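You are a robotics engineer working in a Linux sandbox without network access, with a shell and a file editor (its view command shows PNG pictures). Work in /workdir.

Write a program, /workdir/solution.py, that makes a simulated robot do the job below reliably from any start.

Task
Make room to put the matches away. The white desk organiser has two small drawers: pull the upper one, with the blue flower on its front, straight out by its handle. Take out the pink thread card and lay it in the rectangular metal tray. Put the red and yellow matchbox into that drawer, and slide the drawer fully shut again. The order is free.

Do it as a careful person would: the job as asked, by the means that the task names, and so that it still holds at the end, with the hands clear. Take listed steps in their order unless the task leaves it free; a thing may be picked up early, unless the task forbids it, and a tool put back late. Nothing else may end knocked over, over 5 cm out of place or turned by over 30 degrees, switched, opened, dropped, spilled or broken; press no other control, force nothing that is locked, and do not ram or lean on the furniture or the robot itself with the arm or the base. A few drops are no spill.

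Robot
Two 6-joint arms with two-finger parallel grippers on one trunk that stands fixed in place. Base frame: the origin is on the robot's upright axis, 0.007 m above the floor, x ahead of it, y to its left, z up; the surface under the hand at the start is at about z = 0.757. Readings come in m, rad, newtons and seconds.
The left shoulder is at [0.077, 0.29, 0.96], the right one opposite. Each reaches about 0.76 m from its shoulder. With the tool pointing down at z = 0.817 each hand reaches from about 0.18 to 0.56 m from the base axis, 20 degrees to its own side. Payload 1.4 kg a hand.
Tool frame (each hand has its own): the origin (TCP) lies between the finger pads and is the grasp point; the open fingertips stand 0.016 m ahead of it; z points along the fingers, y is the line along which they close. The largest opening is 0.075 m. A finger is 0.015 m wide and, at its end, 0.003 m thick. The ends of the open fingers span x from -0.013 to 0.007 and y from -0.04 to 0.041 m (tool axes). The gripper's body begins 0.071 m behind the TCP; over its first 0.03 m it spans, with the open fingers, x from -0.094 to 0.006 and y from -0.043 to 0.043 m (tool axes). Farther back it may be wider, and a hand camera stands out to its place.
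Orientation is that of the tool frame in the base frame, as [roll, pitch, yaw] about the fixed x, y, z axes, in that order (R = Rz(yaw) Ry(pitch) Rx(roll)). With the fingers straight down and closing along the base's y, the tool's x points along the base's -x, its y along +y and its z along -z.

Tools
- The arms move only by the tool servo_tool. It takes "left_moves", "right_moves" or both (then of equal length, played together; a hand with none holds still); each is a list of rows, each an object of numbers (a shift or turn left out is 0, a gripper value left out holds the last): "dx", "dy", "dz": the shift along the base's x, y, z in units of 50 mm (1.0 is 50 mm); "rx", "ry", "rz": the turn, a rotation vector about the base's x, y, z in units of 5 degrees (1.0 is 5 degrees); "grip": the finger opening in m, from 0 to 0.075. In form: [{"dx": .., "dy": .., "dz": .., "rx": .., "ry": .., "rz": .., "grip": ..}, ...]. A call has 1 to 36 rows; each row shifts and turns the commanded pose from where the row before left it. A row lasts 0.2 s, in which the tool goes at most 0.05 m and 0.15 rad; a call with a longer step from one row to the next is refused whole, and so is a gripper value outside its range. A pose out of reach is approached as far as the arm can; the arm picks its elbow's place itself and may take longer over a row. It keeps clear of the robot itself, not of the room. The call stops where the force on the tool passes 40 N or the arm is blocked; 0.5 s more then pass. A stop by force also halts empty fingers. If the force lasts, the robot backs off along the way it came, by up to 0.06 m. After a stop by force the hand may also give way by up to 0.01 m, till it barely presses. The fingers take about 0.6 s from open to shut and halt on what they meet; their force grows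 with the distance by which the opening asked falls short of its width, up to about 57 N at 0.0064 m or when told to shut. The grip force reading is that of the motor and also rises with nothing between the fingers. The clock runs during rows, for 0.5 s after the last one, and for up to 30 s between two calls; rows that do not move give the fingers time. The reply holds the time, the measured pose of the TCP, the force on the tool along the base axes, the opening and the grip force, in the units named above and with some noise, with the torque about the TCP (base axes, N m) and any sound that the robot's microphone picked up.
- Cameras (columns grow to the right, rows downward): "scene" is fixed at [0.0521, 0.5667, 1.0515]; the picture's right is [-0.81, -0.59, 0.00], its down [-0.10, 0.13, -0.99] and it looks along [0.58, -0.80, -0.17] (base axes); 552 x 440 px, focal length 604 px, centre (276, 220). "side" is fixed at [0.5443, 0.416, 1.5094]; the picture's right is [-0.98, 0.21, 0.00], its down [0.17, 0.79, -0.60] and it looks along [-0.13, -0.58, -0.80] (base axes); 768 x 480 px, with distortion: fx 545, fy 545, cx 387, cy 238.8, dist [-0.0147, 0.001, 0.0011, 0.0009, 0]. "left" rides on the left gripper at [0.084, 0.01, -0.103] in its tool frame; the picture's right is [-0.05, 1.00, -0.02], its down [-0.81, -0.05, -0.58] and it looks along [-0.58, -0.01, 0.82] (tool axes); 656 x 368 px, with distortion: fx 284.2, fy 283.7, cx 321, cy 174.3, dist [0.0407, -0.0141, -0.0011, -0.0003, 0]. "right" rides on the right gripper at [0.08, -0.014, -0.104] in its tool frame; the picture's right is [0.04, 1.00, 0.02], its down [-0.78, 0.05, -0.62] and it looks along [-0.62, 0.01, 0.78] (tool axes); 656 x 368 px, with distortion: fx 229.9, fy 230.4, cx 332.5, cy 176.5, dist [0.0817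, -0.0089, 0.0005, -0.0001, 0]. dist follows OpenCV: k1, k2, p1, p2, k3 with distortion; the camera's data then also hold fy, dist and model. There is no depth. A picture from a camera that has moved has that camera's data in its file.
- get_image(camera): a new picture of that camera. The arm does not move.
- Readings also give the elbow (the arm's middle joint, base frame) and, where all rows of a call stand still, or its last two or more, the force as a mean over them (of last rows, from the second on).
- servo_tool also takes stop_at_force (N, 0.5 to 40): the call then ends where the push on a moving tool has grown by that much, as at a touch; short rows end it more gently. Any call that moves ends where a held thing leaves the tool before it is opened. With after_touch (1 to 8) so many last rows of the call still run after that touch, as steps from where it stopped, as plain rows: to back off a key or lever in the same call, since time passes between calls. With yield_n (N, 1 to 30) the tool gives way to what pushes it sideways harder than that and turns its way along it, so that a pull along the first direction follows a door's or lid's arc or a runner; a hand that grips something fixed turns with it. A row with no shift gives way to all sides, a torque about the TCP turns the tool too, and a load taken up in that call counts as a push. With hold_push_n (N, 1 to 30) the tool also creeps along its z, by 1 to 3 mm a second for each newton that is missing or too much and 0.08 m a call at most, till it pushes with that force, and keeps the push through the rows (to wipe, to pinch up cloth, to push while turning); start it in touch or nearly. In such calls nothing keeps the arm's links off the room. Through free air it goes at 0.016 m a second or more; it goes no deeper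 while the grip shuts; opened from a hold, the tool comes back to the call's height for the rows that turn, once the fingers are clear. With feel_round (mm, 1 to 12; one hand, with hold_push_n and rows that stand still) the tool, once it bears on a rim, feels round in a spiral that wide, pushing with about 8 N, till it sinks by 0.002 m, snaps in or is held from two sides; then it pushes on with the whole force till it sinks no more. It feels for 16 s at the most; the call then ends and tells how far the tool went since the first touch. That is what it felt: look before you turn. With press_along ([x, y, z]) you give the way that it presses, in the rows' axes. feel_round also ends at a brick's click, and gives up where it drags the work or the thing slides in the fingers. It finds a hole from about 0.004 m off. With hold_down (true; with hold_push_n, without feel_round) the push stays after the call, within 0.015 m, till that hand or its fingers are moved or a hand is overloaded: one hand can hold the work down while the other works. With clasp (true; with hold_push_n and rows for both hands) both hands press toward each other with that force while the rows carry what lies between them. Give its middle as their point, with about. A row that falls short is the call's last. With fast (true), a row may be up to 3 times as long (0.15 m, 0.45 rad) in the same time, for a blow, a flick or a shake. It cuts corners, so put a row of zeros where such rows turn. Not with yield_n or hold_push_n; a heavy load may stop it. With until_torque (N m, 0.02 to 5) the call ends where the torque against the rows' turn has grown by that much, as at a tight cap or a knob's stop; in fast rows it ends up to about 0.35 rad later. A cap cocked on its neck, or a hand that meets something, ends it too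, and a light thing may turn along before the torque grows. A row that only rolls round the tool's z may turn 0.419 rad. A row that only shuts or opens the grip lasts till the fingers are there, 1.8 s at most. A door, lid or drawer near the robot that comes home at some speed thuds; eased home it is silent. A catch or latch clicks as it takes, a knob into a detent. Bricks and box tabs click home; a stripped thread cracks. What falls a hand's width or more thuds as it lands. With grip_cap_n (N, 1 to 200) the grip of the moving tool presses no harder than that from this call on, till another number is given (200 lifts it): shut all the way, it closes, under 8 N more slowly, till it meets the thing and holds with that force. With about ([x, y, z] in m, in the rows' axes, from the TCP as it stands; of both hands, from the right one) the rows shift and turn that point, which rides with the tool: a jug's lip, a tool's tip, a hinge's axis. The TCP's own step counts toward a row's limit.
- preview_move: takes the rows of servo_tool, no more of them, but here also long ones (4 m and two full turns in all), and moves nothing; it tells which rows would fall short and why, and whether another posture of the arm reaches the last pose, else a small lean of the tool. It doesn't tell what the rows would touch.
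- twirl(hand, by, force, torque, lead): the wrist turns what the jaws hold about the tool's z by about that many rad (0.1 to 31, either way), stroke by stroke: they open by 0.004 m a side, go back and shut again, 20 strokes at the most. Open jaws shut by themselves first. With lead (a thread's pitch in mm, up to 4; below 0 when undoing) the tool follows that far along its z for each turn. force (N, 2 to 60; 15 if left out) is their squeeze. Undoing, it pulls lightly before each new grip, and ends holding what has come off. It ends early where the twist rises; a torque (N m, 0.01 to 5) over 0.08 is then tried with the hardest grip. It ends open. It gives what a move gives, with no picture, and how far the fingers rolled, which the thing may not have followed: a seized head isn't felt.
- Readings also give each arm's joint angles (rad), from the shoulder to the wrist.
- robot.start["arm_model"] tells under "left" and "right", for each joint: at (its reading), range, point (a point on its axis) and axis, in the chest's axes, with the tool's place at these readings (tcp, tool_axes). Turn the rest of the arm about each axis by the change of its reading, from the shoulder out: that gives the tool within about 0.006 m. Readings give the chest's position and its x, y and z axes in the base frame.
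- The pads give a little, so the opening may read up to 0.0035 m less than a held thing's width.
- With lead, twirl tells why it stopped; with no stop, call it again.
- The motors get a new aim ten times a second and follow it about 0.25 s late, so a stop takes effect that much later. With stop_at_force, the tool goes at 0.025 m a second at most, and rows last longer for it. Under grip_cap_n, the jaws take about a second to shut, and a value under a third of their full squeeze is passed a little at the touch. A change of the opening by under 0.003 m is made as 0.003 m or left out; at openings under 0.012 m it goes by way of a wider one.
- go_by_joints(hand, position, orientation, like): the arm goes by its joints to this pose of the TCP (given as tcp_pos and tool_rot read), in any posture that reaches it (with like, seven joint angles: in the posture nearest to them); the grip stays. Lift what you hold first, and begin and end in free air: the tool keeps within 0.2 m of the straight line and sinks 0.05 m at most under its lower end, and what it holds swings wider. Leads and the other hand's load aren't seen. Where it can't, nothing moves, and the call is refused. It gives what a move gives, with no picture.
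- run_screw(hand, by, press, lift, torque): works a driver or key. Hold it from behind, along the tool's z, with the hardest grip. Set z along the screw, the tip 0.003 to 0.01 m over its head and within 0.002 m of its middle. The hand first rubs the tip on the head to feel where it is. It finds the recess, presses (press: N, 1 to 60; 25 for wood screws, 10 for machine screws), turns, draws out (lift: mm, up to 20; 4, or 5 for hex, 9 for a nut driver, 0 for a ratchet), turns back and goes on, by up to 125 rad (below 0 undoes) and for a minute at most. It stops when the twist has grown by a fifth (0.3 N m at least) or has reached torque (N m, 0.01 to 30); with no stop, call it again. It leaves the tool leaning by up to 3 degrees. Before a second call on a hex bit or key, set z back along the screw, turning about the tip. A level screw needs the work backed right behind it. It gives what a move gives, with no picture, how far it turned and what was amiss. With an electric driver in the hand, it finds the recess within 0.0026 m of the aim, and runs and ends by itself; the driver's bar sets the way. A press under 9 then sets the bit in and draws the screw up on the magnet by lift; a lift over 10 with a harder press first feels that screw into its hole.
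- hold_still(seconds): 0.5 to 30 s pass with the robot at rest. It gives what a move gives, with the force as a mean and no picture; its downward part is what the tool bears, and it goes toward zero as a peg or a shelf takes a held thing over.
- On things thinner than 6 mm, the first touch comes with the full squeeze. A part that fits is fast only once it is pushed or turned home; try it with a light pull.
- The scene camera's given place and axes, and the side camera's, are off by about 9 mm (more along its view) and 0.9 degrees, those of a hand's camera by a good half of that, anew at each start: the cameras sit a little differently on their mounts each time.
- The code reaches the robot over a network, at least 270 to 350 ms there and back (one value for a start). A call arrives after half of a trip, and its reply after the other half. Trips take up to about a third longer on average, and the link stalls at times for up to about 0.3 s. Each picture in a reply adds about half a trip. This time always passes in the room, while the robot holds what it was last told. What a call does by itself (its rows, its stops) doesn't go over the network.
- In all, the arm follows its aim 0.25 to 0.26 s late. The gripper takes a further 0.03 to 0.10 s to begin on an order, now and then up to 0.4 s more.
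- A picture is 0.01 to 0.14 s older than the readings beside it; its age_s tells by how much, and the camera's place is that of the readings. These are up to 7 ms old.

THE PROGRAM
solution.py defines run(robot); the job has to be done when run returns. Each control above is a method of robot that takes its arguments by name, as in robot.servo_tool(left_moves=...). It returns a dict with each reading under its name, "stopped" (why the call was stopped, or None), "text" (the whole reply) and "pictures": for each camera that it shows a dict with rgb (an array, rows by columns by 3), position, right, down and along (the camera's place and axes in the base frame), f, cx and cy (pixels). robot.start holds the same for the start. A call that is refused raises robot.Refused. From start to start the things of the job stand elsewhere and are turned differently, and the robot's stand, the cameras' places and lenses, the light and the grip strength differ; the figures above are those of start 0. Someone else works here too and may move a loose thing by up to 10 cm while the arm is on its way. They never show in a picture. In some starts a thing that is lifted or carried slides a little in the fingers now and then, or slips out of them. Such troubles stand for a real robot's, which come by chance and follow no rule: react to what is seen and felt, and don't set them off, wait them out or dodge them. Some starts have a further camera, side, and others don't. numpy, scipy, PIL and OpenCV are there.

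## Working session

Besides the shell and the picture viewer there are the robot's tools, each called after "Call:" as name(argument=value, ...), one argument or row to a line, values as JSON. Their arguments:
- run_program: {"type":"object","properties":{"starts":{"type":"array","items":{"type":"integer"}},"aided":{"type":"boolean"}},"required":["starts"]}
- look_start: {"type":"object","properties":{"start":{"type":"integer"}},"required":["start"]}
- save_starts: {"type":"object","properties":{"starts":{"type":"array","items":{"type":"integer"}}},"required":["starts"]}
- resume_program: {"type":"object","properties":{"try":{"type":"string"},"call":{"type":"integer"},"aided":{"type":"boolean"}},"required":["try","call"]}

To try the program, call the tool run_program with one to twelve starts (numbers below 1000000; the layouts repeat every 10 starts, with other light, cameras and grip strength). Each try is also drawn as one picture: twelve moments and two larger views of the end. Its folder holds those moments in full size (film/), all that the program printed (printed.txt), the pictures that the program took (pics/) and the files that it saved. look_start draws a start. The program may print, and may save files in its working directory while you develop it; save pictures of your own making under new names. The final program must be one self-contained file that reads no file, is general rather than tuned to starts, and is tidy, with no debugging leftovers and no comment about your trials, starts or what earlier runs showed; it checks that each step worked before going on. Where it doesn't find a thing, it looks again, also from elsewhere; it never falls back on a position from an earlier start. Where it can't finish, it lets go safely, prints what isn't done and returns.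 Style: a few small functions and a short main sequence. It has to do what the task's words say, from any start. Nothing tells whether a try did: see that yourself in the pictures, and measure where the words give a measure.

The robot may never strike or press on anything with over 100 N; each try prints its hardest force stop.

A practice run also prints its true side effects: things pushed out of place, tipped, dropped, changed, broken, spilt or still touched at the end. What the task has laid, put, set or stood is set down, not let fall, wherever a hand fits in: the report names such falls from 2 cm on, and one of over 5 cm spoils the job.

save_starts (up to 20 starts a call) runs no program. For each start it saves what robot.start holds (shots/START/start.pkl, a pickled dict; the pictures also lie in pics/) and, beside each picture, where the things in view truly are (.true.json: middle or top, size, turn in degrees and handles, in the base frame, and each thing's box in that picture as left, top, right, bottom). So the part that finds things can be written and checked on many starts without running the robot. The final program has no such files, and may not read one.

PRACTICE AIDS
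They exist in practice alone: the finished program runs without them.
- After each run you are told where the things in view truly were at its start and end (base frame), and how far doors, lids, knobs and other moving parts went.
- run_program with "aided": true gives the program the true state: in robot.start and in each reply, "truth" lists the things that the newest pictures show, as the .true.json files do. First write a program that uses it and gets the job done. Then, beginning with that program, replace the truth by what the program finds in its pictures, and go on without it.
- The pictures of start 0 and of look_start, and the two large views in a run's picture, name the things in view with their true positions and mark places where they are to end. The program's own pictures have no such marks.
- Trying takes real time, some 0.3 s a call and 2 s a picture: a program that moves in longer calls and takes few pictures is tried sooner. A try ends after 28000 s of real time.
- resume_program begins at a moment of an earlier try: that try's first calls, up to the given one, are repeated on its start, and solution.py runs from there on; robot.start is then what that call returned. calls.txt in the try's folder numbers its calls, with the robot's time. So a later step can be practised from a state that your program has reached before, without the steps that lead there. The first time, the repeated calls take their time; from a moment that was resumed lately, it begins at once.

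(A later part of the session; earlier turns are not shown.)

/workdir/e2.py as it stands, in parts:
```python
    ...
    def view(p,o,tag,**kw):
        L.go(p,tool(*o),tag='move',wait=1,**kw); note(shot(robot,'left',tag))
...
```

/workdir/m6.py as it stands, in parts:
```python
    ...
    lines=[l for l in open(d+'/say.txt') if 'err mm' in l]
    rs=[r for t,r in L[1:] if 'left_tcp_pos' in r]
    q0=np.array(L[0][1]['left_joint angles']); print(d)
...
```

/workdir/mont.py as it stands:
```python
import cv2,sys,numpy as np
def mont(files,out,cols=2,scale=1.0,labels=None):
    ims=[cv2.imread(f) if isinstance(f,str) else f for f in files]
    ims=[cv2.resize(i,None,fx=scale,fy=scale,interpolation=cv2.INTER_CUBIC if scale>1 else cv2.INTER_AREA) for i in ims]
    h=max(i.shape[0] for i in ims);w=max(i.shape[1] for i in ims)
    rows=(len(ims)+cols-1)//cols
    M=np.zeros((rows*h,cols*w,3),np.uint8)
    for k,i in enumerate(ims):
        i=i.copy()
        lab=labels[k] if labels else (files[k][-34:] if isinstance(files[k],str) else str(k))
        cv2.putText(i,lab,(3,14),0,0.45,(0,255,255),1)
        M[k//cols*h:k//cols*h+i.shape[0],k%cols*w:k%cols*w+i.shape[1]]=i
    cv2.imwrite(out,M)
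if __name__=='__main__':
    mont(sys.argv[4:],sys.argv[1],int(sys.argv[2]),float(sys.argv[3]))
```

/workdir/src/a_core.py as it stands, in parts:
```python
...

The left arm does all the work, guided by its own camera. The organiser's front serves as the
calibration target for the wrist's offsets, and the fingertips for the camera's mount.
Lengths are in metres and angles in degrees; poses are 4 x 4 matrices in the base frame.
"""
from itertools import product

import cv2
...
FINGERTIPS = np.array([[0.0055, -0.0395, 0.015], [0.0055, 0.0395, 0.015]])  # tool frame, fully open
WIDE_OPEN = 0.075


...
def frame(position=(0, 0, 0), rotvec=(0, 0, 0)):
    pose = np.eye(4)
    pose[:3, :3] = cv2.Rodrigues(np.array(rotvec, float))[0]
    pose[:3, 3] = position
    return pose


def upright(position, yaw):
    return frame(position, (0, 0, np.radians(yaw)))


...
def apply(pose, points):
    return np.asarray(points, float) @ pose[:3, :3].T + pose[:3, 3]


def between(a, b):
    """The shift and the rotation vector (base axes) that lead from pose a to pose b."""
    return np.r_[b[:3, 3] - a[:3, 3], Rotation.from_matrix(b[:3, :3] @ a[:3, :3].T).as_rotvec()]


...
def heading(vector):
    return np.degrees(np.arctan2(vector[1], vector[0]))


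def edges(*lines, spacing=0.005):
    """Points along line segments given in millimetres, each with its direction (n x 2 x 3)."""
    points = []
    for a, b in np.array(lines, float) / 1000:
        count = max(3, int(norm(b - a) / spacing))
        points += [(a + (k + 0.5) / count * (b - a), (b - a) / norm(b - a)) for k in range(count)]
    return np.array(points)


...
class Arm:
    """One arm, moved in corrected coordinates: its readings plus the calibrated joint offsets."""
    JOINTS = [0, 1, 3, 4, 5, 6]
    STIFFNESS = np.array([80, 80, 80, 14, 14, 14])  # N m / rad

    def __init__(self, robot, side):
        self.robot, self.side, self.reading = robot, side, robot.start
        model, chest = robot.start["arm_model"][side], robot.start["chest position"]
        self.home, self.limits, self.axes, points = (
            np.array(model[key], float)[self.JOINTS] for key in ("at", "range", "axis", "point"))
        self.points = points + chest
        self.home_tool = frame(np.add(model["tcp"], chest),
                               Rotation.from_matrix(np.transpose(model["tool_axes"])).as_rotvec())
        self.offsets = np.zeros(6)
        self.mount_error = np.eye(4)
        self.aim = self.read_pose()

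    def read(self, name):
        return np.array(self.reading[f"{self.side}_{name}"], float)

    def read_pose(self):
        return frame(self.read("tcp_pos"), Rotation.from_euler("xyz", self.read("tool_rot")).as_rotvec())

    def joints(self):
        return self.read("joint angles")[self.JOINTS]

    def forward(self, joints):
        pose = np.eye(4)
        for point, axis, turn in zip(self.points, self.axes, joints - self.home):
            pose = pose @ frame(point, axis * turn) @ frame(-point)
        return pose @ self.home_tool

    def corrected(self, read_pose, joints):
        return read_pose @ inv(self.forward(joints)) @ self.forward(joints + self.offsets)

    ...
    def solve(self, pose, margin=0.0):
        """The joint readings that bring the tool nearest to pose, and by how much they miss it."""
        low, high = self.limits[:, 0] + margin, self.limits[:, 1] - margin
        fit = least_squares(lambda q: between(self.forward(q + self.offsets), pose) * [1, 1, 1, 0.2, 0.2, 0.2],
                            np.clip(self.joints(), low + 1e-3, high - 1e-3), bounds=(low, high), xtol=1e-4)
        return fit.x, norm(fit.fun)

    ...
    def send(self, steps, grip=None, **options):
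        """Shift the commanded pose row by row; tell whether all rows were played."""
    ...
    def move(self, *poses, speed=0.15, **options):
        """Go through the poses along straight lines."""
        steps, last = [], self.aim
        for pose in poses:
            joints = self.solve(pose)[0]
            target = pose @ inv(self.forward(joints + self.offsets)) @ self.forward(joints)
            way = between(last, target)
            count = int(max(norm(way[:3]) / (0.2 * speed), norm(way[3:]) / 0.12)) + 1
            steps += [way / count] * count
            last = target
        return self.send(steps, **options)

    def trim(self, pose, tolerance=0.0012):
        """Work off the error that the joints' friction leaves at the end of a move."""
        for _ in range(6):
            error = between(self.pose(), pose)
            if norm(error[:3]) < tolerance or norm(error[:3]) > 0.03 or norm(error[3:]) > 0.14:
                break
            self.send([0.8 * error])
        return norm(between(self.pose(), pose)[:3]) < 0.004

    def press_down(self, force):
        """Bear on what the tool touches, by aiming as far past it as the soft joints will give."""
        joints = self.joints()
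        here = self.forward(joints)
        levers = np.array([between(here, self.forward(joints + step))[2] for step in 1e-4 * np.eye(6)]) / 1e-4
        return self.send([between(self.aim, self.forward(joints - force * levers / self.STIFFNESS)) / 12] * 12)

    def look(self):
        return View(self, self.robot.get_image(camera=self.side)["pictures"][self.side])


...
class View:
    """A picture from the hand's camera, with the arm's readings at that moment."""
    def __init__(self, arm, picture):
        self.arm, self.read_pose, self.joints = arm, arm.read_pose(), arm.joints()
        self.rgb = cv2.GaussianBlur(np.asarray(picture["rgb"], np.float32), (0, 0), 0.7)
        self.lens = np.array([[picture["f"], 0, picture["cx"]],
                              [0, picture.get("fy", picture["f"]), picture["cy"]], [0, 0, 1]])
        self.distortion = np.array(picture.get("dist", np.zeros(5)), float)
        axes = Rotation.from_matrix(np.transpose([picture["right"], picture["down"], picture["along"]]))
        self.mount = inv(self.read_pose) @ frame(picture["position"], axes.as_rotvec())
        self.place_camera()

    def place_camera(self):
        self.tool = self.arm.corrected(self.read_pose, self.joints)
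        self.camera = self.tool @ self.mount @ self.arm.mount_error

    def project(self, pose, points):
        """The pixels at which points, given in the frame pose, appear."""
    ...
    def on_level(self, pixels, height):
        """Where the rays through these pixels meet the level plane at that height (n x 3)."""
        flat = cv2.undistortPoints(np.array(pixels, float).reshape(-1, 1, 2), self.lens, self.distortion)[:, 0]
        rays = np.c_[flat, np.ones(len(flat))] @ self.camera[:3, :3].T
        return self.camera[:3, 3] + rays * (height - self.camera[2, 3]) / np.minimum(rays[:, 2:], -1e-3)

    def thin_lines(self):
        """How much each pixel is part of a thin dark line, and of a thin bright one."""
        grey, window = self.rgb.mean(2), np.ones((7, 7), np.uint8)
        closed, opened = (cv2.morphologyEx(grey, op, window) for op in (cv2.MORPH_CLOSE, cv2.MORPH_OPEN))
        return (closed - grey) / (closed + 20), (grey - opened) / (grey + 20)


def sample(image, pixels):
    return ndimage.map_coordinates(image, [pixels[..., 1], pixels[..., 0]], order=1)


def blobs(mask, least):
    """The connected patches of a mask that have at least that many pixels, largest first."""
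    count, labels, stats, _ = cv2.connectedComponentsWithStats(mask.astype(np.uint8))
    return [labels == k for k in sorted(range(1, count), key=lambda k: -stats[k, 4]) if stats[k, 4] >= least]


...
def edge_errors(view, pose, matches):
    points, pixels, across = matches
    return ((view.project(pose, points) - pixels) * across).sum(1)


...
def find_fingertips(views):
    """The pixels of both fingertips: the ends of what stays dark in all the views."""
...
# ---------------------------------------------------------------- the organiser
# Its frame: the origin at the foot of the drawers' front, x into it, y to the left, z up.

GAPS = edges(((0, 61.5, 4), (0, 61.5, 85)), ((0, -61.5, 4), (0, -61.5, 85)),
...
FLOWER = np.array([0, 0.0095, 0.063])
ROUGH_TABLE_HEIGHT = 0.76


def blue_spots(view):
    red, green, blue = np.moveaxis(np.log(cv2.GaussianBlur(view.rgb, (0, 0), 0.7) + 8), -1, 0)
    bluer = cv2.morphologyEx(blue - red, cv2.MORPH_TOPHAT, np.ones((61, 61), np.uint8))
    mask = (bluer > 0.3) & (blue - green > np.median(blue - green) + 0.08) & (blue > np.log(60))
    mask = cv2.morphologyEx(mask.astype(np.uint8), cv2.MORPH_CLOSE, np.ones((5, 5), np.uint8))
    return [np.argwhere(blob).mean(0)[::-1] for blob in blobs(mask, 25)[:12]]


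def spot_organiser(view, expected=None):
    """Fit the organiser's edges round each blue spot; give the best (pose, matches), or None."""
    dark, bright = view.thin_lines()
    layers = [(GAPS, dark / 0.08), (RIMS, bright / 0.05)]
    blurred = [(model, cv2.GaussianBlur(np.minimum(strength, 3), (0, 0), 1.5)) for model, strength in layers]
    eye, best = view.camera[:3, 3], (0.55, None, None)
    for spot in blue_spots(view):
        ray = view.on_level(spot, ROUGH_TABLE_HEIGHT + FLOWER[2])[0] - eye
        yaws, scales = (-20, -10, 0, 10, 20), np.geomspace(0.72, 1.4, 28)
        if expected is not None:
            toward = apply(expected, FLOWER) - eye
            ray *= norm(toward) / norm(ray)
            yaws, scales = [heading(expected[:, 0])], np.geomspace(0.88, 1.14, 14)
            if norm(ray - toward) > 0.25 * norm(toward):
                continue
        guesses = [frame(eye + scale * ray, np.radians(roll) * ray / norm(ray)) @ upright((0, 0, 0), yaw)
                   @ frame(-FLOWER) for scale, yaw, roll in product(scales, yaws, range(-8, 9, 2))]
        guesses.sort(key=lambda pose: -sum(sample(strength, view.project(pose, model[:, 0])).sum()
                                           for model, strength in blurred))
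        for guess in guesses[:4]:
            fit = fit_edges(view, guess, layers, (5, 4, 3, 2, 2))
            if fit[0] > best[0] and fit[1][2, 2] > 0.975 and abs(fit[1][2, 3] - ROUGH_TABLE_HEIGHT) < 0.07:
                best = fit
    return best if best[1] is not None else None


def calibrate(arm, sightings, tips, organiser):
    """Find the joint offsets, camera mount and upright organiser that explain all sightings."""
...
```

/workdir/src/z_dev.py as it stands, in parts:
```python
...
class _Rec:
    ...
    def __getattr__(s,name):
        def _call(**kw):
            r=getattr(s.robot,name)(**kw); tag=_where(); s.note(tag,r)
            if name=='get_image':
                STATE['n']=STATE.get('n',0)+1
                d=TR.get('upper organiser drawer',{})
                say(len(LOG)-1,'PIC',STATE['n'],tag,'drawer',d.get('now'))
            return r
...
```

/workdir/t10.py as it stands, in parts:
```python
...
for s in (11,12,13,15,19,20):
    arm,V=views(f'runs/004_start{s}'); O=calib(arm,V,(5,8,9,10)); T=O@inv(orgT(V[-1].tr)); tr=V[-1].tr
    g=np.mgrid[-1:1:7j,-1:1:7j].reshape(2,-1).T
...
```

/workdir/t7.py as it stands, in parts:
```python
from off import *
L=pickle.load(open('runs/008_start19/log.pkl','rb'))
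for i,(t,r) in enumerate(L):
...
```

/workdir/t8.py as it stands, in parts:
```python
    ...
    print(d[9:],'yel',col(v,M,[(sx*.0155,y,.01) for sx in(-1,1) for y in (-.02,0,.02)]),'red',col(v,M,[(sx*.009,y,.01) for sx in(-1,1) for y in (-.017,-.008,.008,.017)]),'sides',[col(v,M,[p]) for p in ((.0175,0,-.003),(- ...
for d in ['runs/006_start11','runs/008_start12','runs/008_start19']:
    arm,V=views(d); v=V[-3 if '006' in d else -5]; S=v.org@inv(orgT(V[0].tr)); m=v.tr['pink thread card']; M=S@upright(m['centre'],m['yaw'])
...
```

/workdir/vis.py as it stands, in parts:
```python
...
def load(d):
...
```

View /workdir/v/a.png

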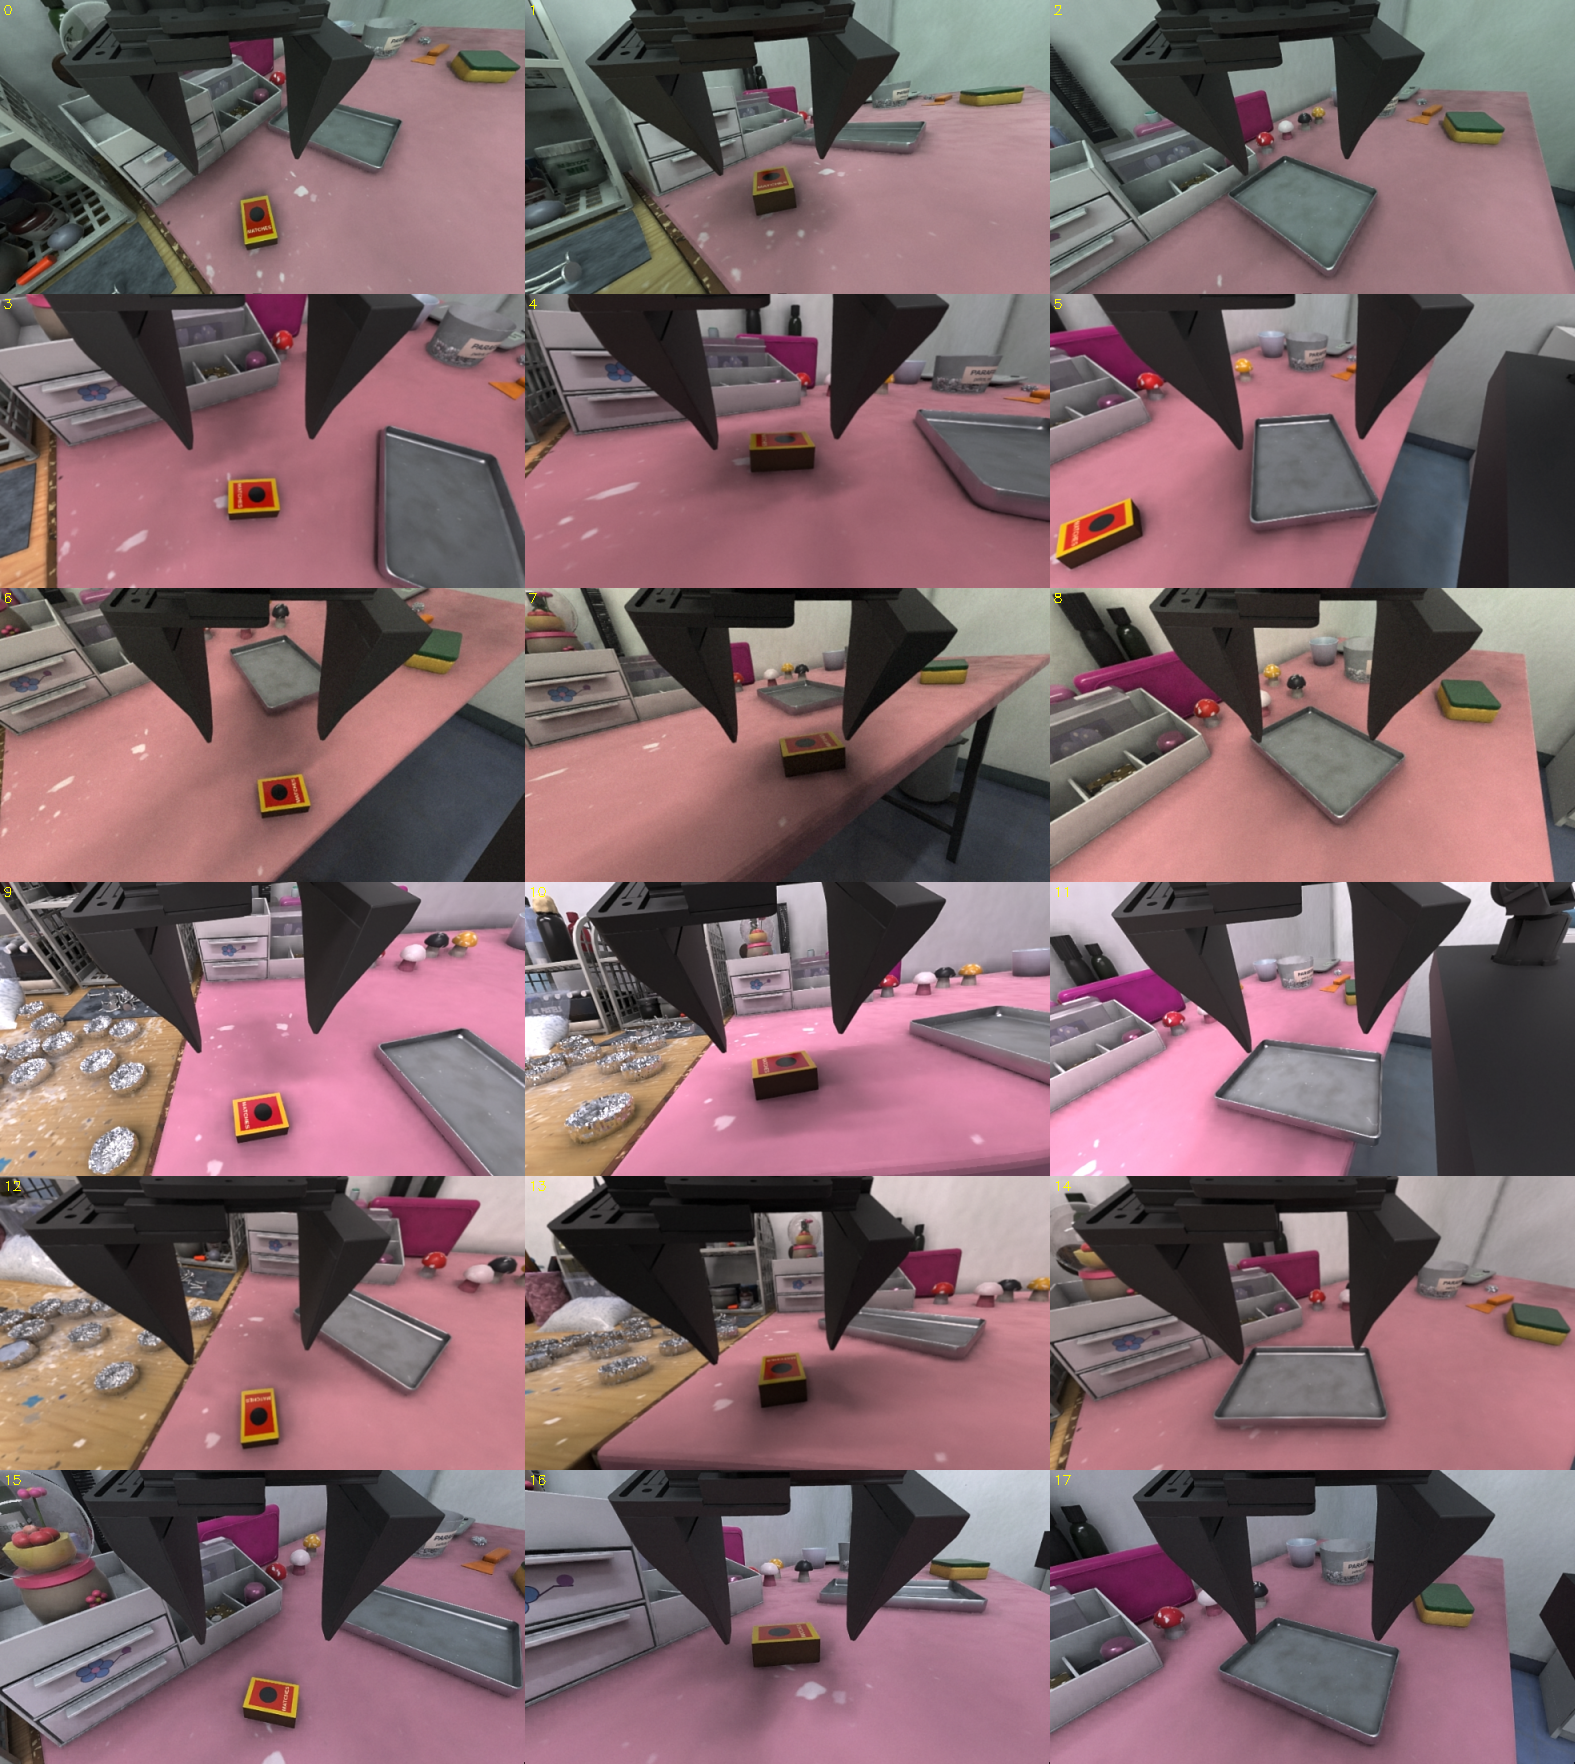

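```bash
cd /workdir && mkdir -p old && cp -r src old/src1 && cp off.py old/off1.py && python3 - <<'E'
s=open('src/a_core.py').read()
def rep(a,b):
    global s
    assert s.count(a)==1,(a,s.count(a)); s=s.replace(a,b)
rep('''The left arm does all the work, guided by its own camera. The organiser's front serves as the
calibration target for the wrist's offsets, and the fingertips for the camera's mount.
Lengths are in metres and angles in degrees; poses are 4 x 4 matrices in the base frame.
"""
from itertools import product
''','''The left hand works the drawer and carries the things; the right one holds the loose organiser down
while the drawer slides. Each arm is guided by its own camera, calibrated on the organiser's edges.
Lengths are in metres and angles in degrees. Poses are 4 x 4 matrices in the organiser's frame:
its origin is at the foot of the drawers' front, x points into it, y to the left and z up.
"""
from collections import namedtuple
from itertools import product
''')
rep('''WIDE_OPEN = 0.075
''','''FINGER = np.array([[5.5, 1.5, 15], [7, 0, -66], [-30, 0, -66], [7, 29, -62], [-30, 29, -66]]) / 1000  # tip, root
WIDE_OPEN = 0.075
ROUGH_TABLE_HEIGHT = 0.76
''')
rep('''ROUGH_TABLE_HEIGHT = 0.76


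def blue_spots''','''

def blue_spots''')
rep('''    """One arm, moved in corrected coordinates: its readings plus the calibrated joint offsets."""''',
'''    """One arm. Its poses count from origin (base frame) and allow for the joints' offsets."""''')
rep('''        self.mount_error = np.eye(4)
''','''        self.mount_error = np.eye(4)
        self.origin = frame((0, 0, ROUGH_TABLE_HEIGHT))
''')
rep("        return read_pose @ inv(self.forward(joints))","        return inv(self.origin) @ read_pose @ inv(self.forward(joints))")
rep('''        fit = least_squares(lambda q: between(self.forward(q + self.offsets), pose) *''','''        pose = self.origin @ pose
        fit = least_squares(lambda q: between(self.forward(q + self.offsets), pose) *''')
rep("            target = pose @ inv(","            target = self.origin @ pose @ inv(")
a=s.index("    def trim("); b=s.index("    def press_down(")
s=s[:a]+'''    def ease(self, *poses):
        """Creep through the poses by what is left to go, which works off the lag of the joints."""
        for pose in poses:
            way = between(self.origin @ self.pose(), self.origin @ pose)
            count = int(max(norm(way[:3]) / 0.008, norm(way[3:]) / 0.12)) + 1
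            if not self.send([way / count] * count) or norm(between(self.pose(), pose)[:3]) > 0.016:
                return False
        return True

'''+s[b:]
rep('''arm, arm.read_pose(), arm.joints()
''','''arm, arm.read_pose(), arm.joints()
        self.grip = arm.read("grip_width")
''')
rep('''    def thin_lines(self):''','''    def unhidden(self):
        """The pixels that show the room: not the fingers, the gripper or the picture's margin."""
        mask = np.pad(np.ones(np.subtract(self.rgb.shape[:2], 2), np.uint8), 1)
        gripper = list(product((0.008, -0.03), (-0.07, 0.07), (-0.064, -0.11)))
        for corners in (*fingers(self.grip), gripper):
            cv2.fillConvexPoly(mask, cv2.convexHull(self.project(self.tool, corners).astype(np.int32)), 0)
        return cv2.erode(mask, np.ones((7, 7), np.uint8)) > 0

    def tints(self):
        """Redness, blueness and brightness (all logarithmic), each less that of the pink table."""
        red, green, blue = np.moveaxis(np.log(self.rgb + 4), -1, 0)
        tints = np.array([red - green, blue - green, red])
        table = (abs(tints[0] - 0.42) < 0.25) & (abs(tints[1] - 0.1) < 0.25) & (red > np.log(80))
        return tints - np.median(tints[:, table], axis=1)[:, None, None]

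    def blue_patches(self):
        """How much bluer each pixel is than its surroundings."""
        red, green, blue = np.moveaxis(np.log(cv2.GaussianBlur(self.rgb, (0, 0), 0.7) + 8), -1, 0)
        bluer = cv2.morphologyEx(blue - red, cv2.MORPH_TOPHAT, np.ones((61, 61), np.uint8))
        return bluer * (blue - green > np.median(blue - green) + 0.08) * (blue > np.log(60))

    def thin_lines(self):''')
a=s.index("def blue_spots("); b=s.index("def spot_organiser(")
s=s[:a]+'''def blue_spots(view):
    mask = cv2.morphologyEx(np.uint8(view.blue_patches() > 0.3), cv2.MORPH_CLOSE, np.ones((5, 5), np.uint8))
    return [np.argwhere(blob).mean(0)[::-1] for blob in blobs(mask, 25)[:12]]


'''+s[b:]
rep("ROUGH_TABLE_HEIGHT + FLOWER[2]","FLOWER[2]")
rep("abs(fit[1][2, 3] - ROUGH_TABLE_HEIGHT)","abs(fit[1][2, 3])")
rep('''# Its frame: the origin at the foot of the drawers' front, x into it, y to the left, z up.
''','')
rep('''def edges(*lines''','''def fingers(grip):
    """The corners of both fingers in the tool frame, each with its tip first."""
    return [(FINGER + [0, grip / 2, 0]) * [1, side, 1] for side in (-1, 1)]


def edges(*lines''')
open('src/a_core.py','w').write(s)
E
rm src/x_job.py
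cat > src/b_things.py <<'E'


# ---------------------------------------------------------------- the loose things

Thing = namedtuple("Thing", "name size coloured")
Box = namedtuple("Box", "foot yaw size")

CARD = Thing("thread card", (0.030, 0.045, 0.012),
             lambda red, blue, light: (red > 0.22) & (blue > 0) & (blue < 0.1 + 0.7 * red))
MATCHBOX = Thing("matchbox", (0.050, 0.035, 0.020),
                 lambda red, blue, light: (blue < -0.45) | ((blue < -0.17) & (light < -0.8) & (red > -0.3)))
TRAY_SIZE = np.array([0.190, 0.130, 0.016])
TRAY_FLOOR, DRAWER_FLOOR, DRAWER_TRAVEL = 0.004, 0.0515, 0.085


def fit_box(view, outline, size, floor):
    """Stand a box on that level so that it fills the outline; give the misfit and the box."""
    angles = np.radians(np.arange(0, 180, 2))
    ways = np.c_[np.cos(angles), np.sin(angles)]
    eye, middle = view.camera[:3, 3], floor + size[2] / 2
    spans = view.on_level(outline, middle)[:, :2] @ ways.T
    centre = (spans.max(0) + spans.min(0)) @ ways / len(ways)
    slant = (centre - eye[:2]) * size[2] / max(eye[2] - middle, 1e-3)
    turns = angles[:, None] - angles
    widths = size[0] * abs(np.cos(turns)) + size[1] * abs(np.sin(turns)) + abs(ways @ slant)
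    misfits = np.sqrt(np.mean((np.ptp(spans, axis=0) - widths) ** 2, axis=1))
    return misfits.min(), Box(np.r_[centre, floor], np.degrees(angles[misfits.argmin()]), size)


def spot_thing(view, thing):
    """The patch of the thing's colours that best has its shape, on the table or in the drawer."""
    unhidden, best = view.unhidden(), (0.007, None)
    mask = cv2.morphologyEx(cv2.medianBlur(np.uint8(thing.coloured(*view.tints()) & unhidden), 3),
                            cv2.MORPH_CLOSE, np.ones((5, 5), np.uint8))
    for blob in blobs(mask, 100)[:15]:
        if not unhidden[ndimage.binary_dilation(blob)].all():
            continue
        outline = cv2.convexHull(cv2.findNonZero(np.uint8(blob)))
        for side, floor in product(range(3), (0, DRAWER_FLOOR)):
            misfit, box = fit_box(view, outline, np.roll(thing.size, side), floor)
            misfit += 0.002 * bool(side)
            x, y = box.foot[:2]
            if misfit < best[0] and (-0.085 < x < 0.02 and abs(y) < 0.055 if floor else -0.45 < x < 0):
                best = misfit, box
    return best


def spot_tray(view):
    """Match a grey rectangle in a pink surround against the table as seen from straight above."""
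    redness, unhidden = view.tints()[0], view.unhidden()
    cell = 0.004
    x, y = np.mgrid[-0.5:0.03:cell, -0.65:0.15:cell]
    pixels = view.project(np.eye(4), np.stack([x, y, np.full_like(x, TRAY_SIZE[2] / 2)], -1))
    grey, pink = (sample(np.float32(unhidden & (abs(redness - tint) < 0.17)), pixels) for tint in (-0.4, 0))
    best = (0, None)
    for yaw in range(0, 180, 4):
        offsets = np.moveaxis(np.mgrid[-34:35, -34:35], 0, -1) * cell @ upright((0, 0, 0), yaw)[:2, :2]
        outside = (abs(offsets) - TRAY_SIZE[:2] / 2).max(-1)
        inner, ring = outside < 0, (outside > 0.006) & (outside < 0.022)
        score = np.minimum(cv2.filter2D(grey - 2 * pink, -1, inner / inner.sum(), borderType=cv2.BORDER_CONSTANT),
                           cv2.filter2D(pink - grey, -1, ring / ring.sum(), borderType=cv2.BORDER_CONSTANT) + 0.2)
        peak = np.unravel_index(score.argmax(), score.shape)
        if score[peak] > best[0]:
            best = score[peak], Box(np.array([x[peak], y[peak], TRAY_FLOOR]), yaw, TRAY_SIZE)
    return best
E
cat > off.py <<'E'
"offline helpers: rebuild Views from logs"
import pickle,glob,sys,types,time
import numpy as np, cv2
from mont import mont
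np.set_printoptions(precision=4,suppress=True,linewidth=200)
for f in sorted(glob.glob('src/[a-y]*.py')): exec(open(f).read())
def views(d,side='left'):
    L=pickle.load(open(d+'/log.pkl','rb')); rb=types.SimpleNamespace(start=L[0][1]); arm=Arm(rb,side); out=[]; tr={}; n=0
    for tag,r in L:
        for t in r.get('truth',[]):
            if 'centre' in t: tr.setdefault(t['name'],t)
    for k,(tag,r) in enumerate(L):
        if 'left_tcp_pos' in r: arm.reading=r
        if 'calib'+side in r: arm.offsets,arm.mount_error=r['calib'+side]
        elif 'calib' in r and side=='left': arm.offsets,arm.mount_error=r['calib']
        if 'origin'+side in r: arm.origin=r['origin'+side]
        for t in r.get('truth',[]):
            if 'centre' in t: tr[t['name']]=t
        if side in r.get('pictures',{}):
            v=View(arm,r['pictures'][side]); v.k=k; v.tag=tag; v.tr=dict(tr); v.raw=r['pictures'][side]['rgb']; v.org=r.get('org' if side=='left' else 'rorg'); v.origin=arm.origin; v.reading=arm.reading; out.append(v)
    return arm,out
def orgT(tr):
    d=tr['upper organiser drawer']; a=np.array(d['axis']); yaw=np.degrees(np.arcsin(-a[1]))
    return upright(np.array(d['handles'][0])-a*(0.006+d['now'])-[0,0,0.082],yaw)
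def true(tr,name):
    O=orgT(tr); t=tr[name]; return apply(inv(O),t['centre']), t['yaw']-heading(O[:,0])
def mm(a,b): 
    e=between(a,b); return np.r_[e[:3]*1000,np.degrees(e[3:])].round(1)
def bgr(v): return np.ascontiguousarray(v.raw[...,::-1])
def up(v): return np.ascontiguousarray(bgr(v)[::-1,::-1])
def outl(v,*masks):
    im=bgr(v).copy()
    for m,c in zip(masks,[(0,255,0),(255,255,0),(255,0,0)]): cv2.drawContours(im,cv2.findContours(np.uint8(m),cv2.RETR_LIST,cv2.CHAIN_APPROX_NONE)[0],-1,c,1)
    return np.ascontiguousarray(im[::-1,::-1])
def draw(v,items,s=1,im=None,flip=False):
    im=cv2.resize(bgr(v),None,fx=s,fy=s,interpolation=cv2.INTER_CUBIC) if im is None else im
    for k,(pose,P) in enumerate(items):
        for u in v.project(pose,P):
            if np.all(abs(u)<3000): cv2.circle(im,tuple(((u+.5)*s).astype(int).tolist()),1,[(0,255,0),(255,255,0),(0,0,255),(255,0,0)][k%4],-1)
    return im
def crop(v,items,s=3,pad=15,dots=True):
    im=draw(v,items if dots else [],s); u=np.vstack([v.project(p,P) for p,P in items])
    a=np.clip(u.min(0)-pad,0,None); b=u.max(0)+pad
    return im[int(a[1]*s):int(b[1]*s),int(a[0]*s):int(b[0]*s)][::-1,::-1]
def oldviews(d):
    "views of the runs made before the origin moved to the organiser"
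    arm,V=views(d)
    if '004_' in d:
        idx=(5,8,9,10); tips=find_fingertips(V[1:6]); O=spot_organiser(V[idx[0]])[1]; S=[]
        for i in idx:
            V[i].place_camera(); f=spot_organiser(V[i],O)
            if f:
                m=f[2]; ok=abs(edge_errors(V[i],f[1],m))<1; S.append((V[i],[a[ok] for a in m])); O=calibrate(arm,S,tips,O)
        arm.origin=arm.origin@O
    else: arm.origin=V[-1].org
    for v in V: v.place_camera()
    return arm,V
OLD=[f'runs/004_start{s}' for s in (11,12,13,15,19,20)]+['runs/006_start11','runs/008_start12','runs/008_start19']
E
cat > t11.py <<'E'
from off import *
ims=[]
for d in OLD:
    arm,V=oldviews(d); print(d)
    for i,v in enumerate(V):
        o=''
        for name,f in (('matchbox',lambda:spot_thing(v,MATCHBOX)),('pink thread card',lambda:spot_thing(v,CARD)),('cooling tray',lambda:spot_tray(v))):
            q,b=f()
            if b and (name!='cooling tray' or q>0.3):
                p,y=true(v.tr,name) if name in v.tr else (np.zeros(3),0)
                o+=f' | {name[:7]} q {q*(1 if name[0]=="c" else 1000):.2f} h{b.size[2]*1000:.0f} e {((b.foot-p)[:2]*1000).round(0)} {(b.yaw-y+(0 if name[0]=="c" else 90)+90)%180-90:.0f}'
        if o: print('  ',i,o)
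    if '004' in d: ims+=[outl(V[i],MATCHBOX.coloured(*V[i].tints())&V[i].unhidden(),V[i].unhidden()) for i in (13,14)]
mont(ims,'v/a.png',3,0.9)
E
time python3 t11.py
```

```text
runs/004_start11
   0  | cooling q 0.99 h16 e [  1. -12.] -1
   1  | matchbo q 4.31 h20 e [ 2. -4.] 1 | cooling q 0.97 h16 e [ 1. -8.] -1
   2  | matchbo q 4.38 h20 e [ 1. -2.] -1 | cooling q 0.99 h16 e [ 5. -8.] 3
   3  | cooling q 0.64 h16 e [ 1. -8.] 3
   4  | matchbo q 2.80 h20 e [ 0. -1.] -1 | cooling q 0.75 h16 e [ 1. -8.] 3
   5  | cooling q 0.44 h16 e [  1. -16.] 7
   6  | matchbo q 4.02 h20 e [ 1. -0.] 1 | cooling q 0.97 h16 e [  1. -12.] -1
   7  | cooling q 0.40 h16 e [101.  36.] 43
   8  | cooling q 0.46 h16 e [33. -4.] -9
   9  | cooling q 0.67 h16 e [  5. -12.] -1
   10  | matchbo q 2.94 h20 e [-0. -2.] 1 | cooling q 0.30 h16 e [73. 68.] -89
   11  | matchbo q 1.98 h20 e [ 0. -0.] 3
   12  | cooling q 0.36 h16 e [  1. 352.] -13
   13  | matchbo q 2.84 h20 e [ 0. -4.] 1 | cooling q 0.60 h16 e [ -3. -12.] -1
   14  | matchbo q 4.91 h20 e [ 4. -3.] 1 | cooling q 0.48 h16 e [ -7. -16.] 51
   15  | cooling q 0.95 h16 e [  9. -12.] -1
   16  | cooling q 0.53 h16 e [  9. -16.] 3
runs/004_start12
   0  | cooling q 1.00 h16 e [ -1. -14.] -1
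   1  | matchbo q 3.34 h20 e [0. 0.] 3 | cooling q 0.99 h16 e [  3. -10.] -1
   2  | matchbo q 4.17 h20 e [ 0. -2.] 3 | cooling q 0.88 h16 e [  3. -14.] -1
   4  | matchbo q 2.31 h20 e [-2. -6.] 1
   5  | cooling q 0.38 h16 e [-129.  386.] 59
   6  | matchbo q 4.64 h20 e [-1. -5.] 1 | cooling q 0.68 h16 e [  3. -18.] -1
   8  | cooling q 0.37 h16 e [-61. 370.] 39
   9  | matchbo q 2.77 h20 e [-2. -6.] -1
   13  | matchbo q 2.41 h20 e [-0. -4.] 1 | cooling q 0.81 h16 e [ -1. -18.] -1
   14  | matchbo q 4.41 h20 e [ 5. -6.] 3 | cooling q 0.67 h16 e [ 27. -50.] -1
   15  | matchbo q 3.12 h20 e [ 2. -2.] 1 | cooling q 0.96 h16 e [  7. -14.] -1
   16  | cooling q 0.61 h16 e [ 47. -66.] -73
runs/004_start13
   0  | matchbo q 4.00 h20 e [-5. -5.] -1 | cooling q 0.86 h16 e [-3. -8.] 0
   1  | matchbo q 3.45 h20 e [-3. -4.] -1 | cooling q 0.83 h16 e [ 1. -8.] 0
   2  | cooling q 0.98 h16 e [ 1. -8.] 0
   3  | cooling q 0.51 h16 e [ 5. -8.] 0
   4  | cooling q 0.41 h16 e [  5. -12.] 0
   6  | cooling q 0.99 h16 e [  5. -12.] 0
   7  | cooling q 0.38 h16 e [ 69. 460.] 20
   9  | cooling q 0.41 h16 e [-27.  -4.] 0
   13  | matchbo q 2.53 h20 e [-2. -5.] 1 | cooling q 0.95 h16 e [ 5. -8.] 0
   14  | matchbo q 6.34 h20 e [ 0. -7.] 3 | cooling q 0.74 h16 e [ 17. -20.] 0
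   15  | cooling q 0.98 h16 e [  9. -28.] -4
   16  | cooling q 0.67 h16 e [  9. -20.] 0
runs/004_start15
   0  | matchbo q 4.28 h20 e [-2. -7.] -1 | cooling q 0.76 h16 e [  9. -13.] -2
   1  | cooling q 0.78 h16 e [  9. -13.] 6
   2  | cooling q 0.57 h16 e [  5. -13.] 2
   3  | cooling q 0.37 h16 e [213. 411.] -6
   4  | cooling q 0.37 h16 e [201. 411.] -2
   7  | cooling q 0.37 h16 e [157. 383.] -18
   8  | cooling q 0.33 h16 e [257. 411.] -6
   12  | cooling q 0.38 h16 e [205. 407.] -2
   13  | matchbo q 3.05 h20 e [-1. -6.] 1 | cooling q 0.63 h16 e [  5. -13.] 2
   14  | matchbo q 6.16 h20 e [ 1. -6.] 1 | cooling q 0.47 h16 e [ 17. -13.] -2
   15  | cooling q 0.71 h16 e [ 29. -13.] 2
   16  | cooling q 0.52 h16 e [ 41. -25.] 70
runs/004_start19
   0  | matchbo q 2.77 h20 e [-4. -5.] -1 | cooling q 0.81 h16 e [-1. -7.] 1
   1  | cooling q 0.95 h16 e [ 3. -3.] 1
   2  | cooling q 0.95 h16 e [ 3. -3.] 1
   3  | cooling q 0.88 h16 e [ 7. -7.] 1
   4  | cooling q 0.86 h16 e [ 3. -7.] 1
   6  | cooling q 0.99 h16 e [ 3. -7.] 1
   7  | cooling q 0.34 h16 e [ 71. 293.] -55
   8  | cooling q 0.39 h16 e [ 15. -11.] 9
   9  | cooling q 0.84 h16 e [  7. -11.] 1
   13  | matchbo q 2.95 h20 e [-1. -3.] -1 | cooling q 0.72 h16 e [  3. -11.] 1
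   14  | matchbo q 6.14 h20 e [ 1. -3.] 1 | cooling q 0.61 h16 e [ -1. -19.] 21
   15  | cooling q 0.99 h16 e [ 3. -7.] 1
   16  | cooling q 0.83 h16 e [ 11. -11.] 1
runs/004_start20
   1  | cooling q 0.77 h16 e [ 3. -9.] 1
   2  | cooling q 0.50 h16 e [ 3. -9.] 1
   3  | matchbo q 3.77 h20 e [0. 0.] -0
   4  | matchbo q 2.30 h20 e [ 0. -4.] -0
   6  | matchbo q 5.06 h20 e [-0. -1.] 2 | cooling q 0.59 h16 e [ 3. -9.] -3
   7  | cooling q 0.31 h16 e [147. 479.] -7
   9  | matchbo q 2.65 h20 e [ 1. -4.] -0
   13  | matchbo q 1.91 h20 e [10. -2.] -0 | cooling q 0.64 h16 e [ -1. -21.] 1
   14  | matchbo q 3.01 h20 e [ 5. -8.] 2 | cooling q 0.51 h16 e [-37. -53.] 89
   15  | cooling q 1.00 h16 e [  3. -13.] 1
   16  | cooling q 0.54 h16 e [-17. -41.] -79
runs/006_start11
   0  | cooling q 0.98 h16 e [  1. -16.] 3
   1  | cooling q 0.98 h16 e [  1. -16.] 3
   2  | cooling q 0.58 h16 e [  1. -12.] 3
   3  | cooling q 0.51 h16 e [41. -8.] -13
   4  | cooling q 0.53 h16 e [41. -8.] -13
   5  | cooling q 0.77 h16 e [  5. -16.] 3
   6  | matchbo q 2.12 h20 e [ 1. -2.] -1 | cooling q 0.34 h16 e [73. 60.] -89
   16  | matchbo q 1.57 h20 e [ 3. -2.] -1
   17  | matchbo q 1.88 h20 e [ 3. -2.] -1
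   18  | matchbo q 2.04 h20 e [ 5. -2.] -1
   19  | cooling q 0.68 h16 e [  5. -10.] 2
   20  | cooling q 0.62 h16 e [  1. -10.] 2
   21  | matchbo q 1.88 h20 e [3. 2.] -2 | cooling q 0.70 h16 e [  1. -10.] 2
   22  | cooling q 0.50 h16 e [  1. -14.] 2
   23  | cooling q 0.35 h16 e [141. 206.] 86
runs/008_start12
   0  | cooling q 1.00 h16 e [ -5. -14.] -1
   1  | cooling q 1.00 h16 e [ -1. -14.] -1
   3  | cooling q 0.34 h16 e [-137.  358.] 55
   4  | cooling q 0.36 h16 e [-137.  390.] 31
   13  | cooling q 0.39 h16 e [-162.  392.] -86
   14  | cooling q 0.39 h16 e [274. 284.] -42
   15  | cooling q 0.36 h16 e [290. 284.] -42
   16  | matchbo q 3.04 h20 e [4. 0.] -0 | cooling q 1.00 h16 e [-2. -8.] -2
   17  | matchbo q 4.97 h20 e [3. 1.] -0 | cooling q 0.85 h16 e [-2. -8.] -2
   18  | cooling q 0.88 h16 e [ 2. -8.] -2
runs/008_start19
   0  | matchbo q 2.73 h20 e [-3. -5.] -1 | cooling q 0.81 h16 e [ -1. -11.] 1
   1  | matchbo q 2.71 h20 e [-3. -5.] -1 | cooling q 0.81 h16 e [ -1. -11.] 1
   2  | cooling q 0.86 h16 e [  7. -11.] 1
   4  | cooling q 0.40 h16 e [  7. -11.] 5
   5  | cooling q 0.85 h16 e [  3. -11.] 1
   12  | cooling q 0.85 h16 e [ 7. -4.] -1
   13  | cooling q 0.59 h16 e [7. 0.] -1
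   14  | cooling q 0.68 h16 e [3. 0.] -1
   15  | cooling q 0.39 h16 e [7. 0.] -1
   16  | cooling q 0.98 h16 e [3. 0.] -1
   17  | matchbo q 2.64 h20 e [ 4. 10.] -1 | cooling q 0.69 h16 e [3. 0.] -1
   18  | cooling q 0.82 h16 e [3. 0.] -1
real	0m43.152s
user	0m44.820s
sys	0m0.292s
```

View /workdir/v/a.png

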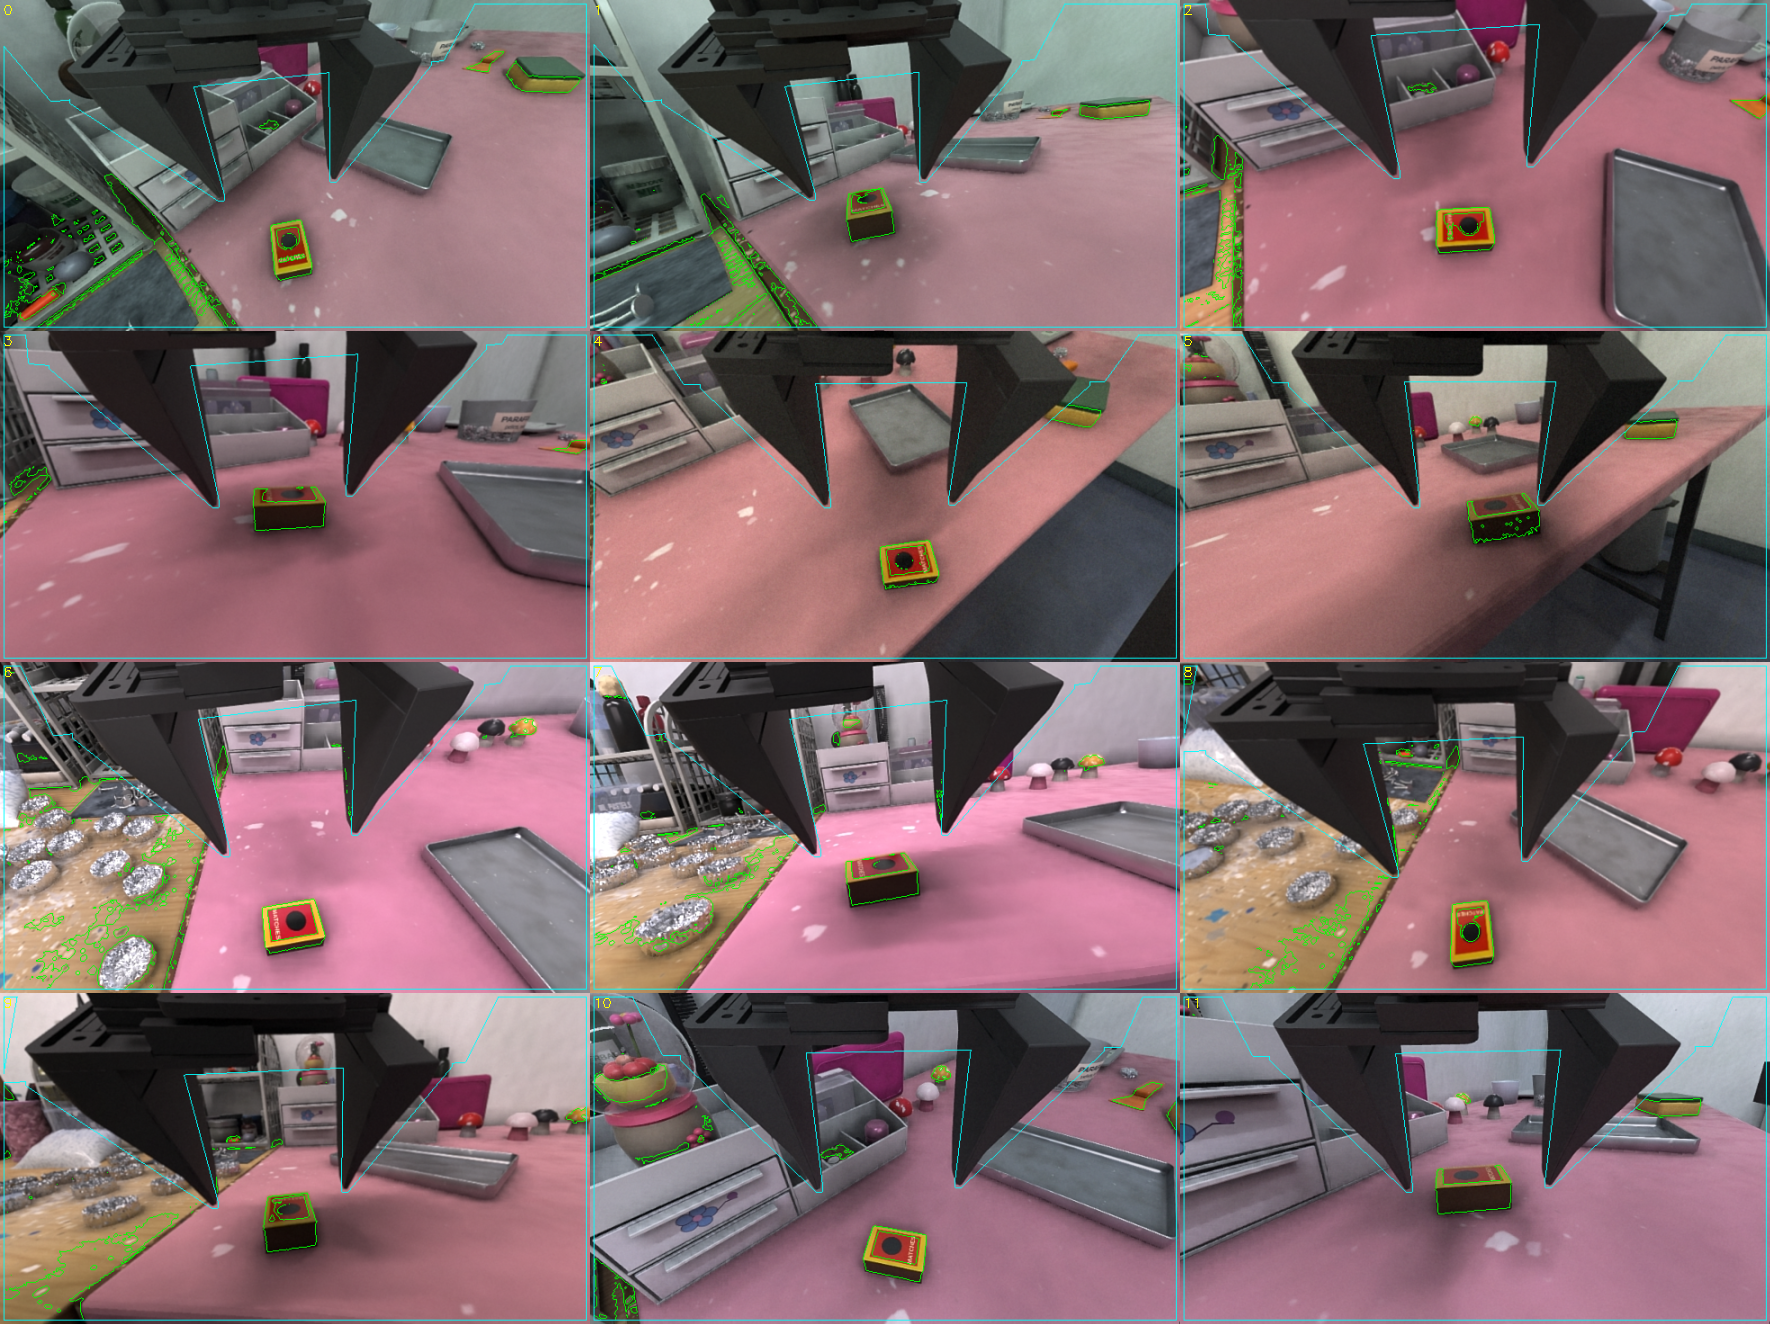

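```bash
cd /workdir && cat > t11.py <<'E'
from off import *
ims=[]
for d,idx in (('runs/006_start11',(19,20,21,22)),('runs/008_start12',(13,14,15,16)),('runs/008_start19',(13,14,15,16))):
    arm,V=oldviews(d); print(d)
    for i in idx:
        v=V[i]; p,y=true(v.tr,'pink thread card'); u=v.project(np.eye(4),p+[0,0,.006]); print(i,p,y,u,[sample(t,u[None]).round(2) for t in v.tints()],spot_thing(v,CARD))
        ims.append(outl(v,CARD.coloured(*v.tints())&v.unhidden(),v.unhidden()))
mont(ims,'v/a.png',3,0.9)
E
time python3 t11.py
```

```text
runs/006_start11
19 [-0.0358 -0.0075  0.058 ] -78.42703265514285 [314.789  115.7206] [array([-0.33], dtype=float32), array([-0.08], dtype=float32), array([-0.08], dtype=float32)] (0.007, None)
20 [-0.0358 -0.0075  0.058 ] -78.42703265514285 [339.5007 133.872 ] [array([0.42], dtype=float32), array([0.08], dtype=float32), array([-0.21], dtype=float32)] (0.007, None)
21 [-0.0358 -0.0075  0.058 ] -78.42703265514285 [344.3396 164.8914] [array([0.43], dtype=float32), array([0.08], dtype=float32), array([-0.31], dtype=float32)] (0.007, None)
22 [-0.0358 -0.0075  0.058 ] -78.42703265514285 [336.1124 125.174 ] [array([0.42], dtype=float32), array([0.07], dtype=float32), array([-0.26], dtype=float32)] (0.007, None)
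runs/008_start12
13 [-0.0428 -0.0079  0.057 ] -77.58856573578583 [337.1494 148.0051] [array([0.49], dtype=float32), array([0.27], dtype=float32), array([-0.3], dtype=float32)] (0.007, None)
14 [-0.0428 -0.0079  0.057 ] -77.58856573578583 [337.6542 170.4179] [array([0.49], dtype=float32), array([0.28], dtype=float32), array([-0.36], dtype=float32)] (0.007, None)
15 [-0.0428 -0.0079  0.057 ] -77.58856573578583 [387.9593 129.1371] [array([0.52], dtype=float32), array([0.29], dtype=float32), array([-0.06], dtype=float32)] (0.007, None)
16 [-0.0428 -0.0079  0.057 ] -77.58856573578583 [601.6571 103.4202] [array([0.53], dtype=float32), array([0.29], dtype=float32), array([0.25], dtype=float32)] (0.007, None)
runs/008_start19
13 [-0.0413 -0.007   0.058 ] -77.8540080016114 [330.8763 116.009 ] [array([0.5], dtype=float32), array([0.25], dtype=float32), array([-0.31], dtype=float32)] (0.007, None)
14 [-0.0413 -0.007   0.058 ] -77.8540080016114 [332.3295 136.8048] [array([0.46], dtype=float32), array([0.22], dtype=float32), array([-0.36], dtype=float32)] (0.007, None)
15 [-0.0413 -0.007   0.058 ] -77.8540080016114 [381.256   98.7998] [array([0.5], dtype=float32), array([0.25], dtype=float32), array([-0.1], dtype=float32)] (0.007, None)
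16 [-0.0413 -0.007   0.058 ] -77.8540080016114 [533.2899 132.194 ] [array([0.51], dtype=float32), array([0.25], dtype=float32), array([0.04], dtype=float32)] (0.007, None)
real	0m1.217s
user	0m1.146s
sys	0m0.198s
```

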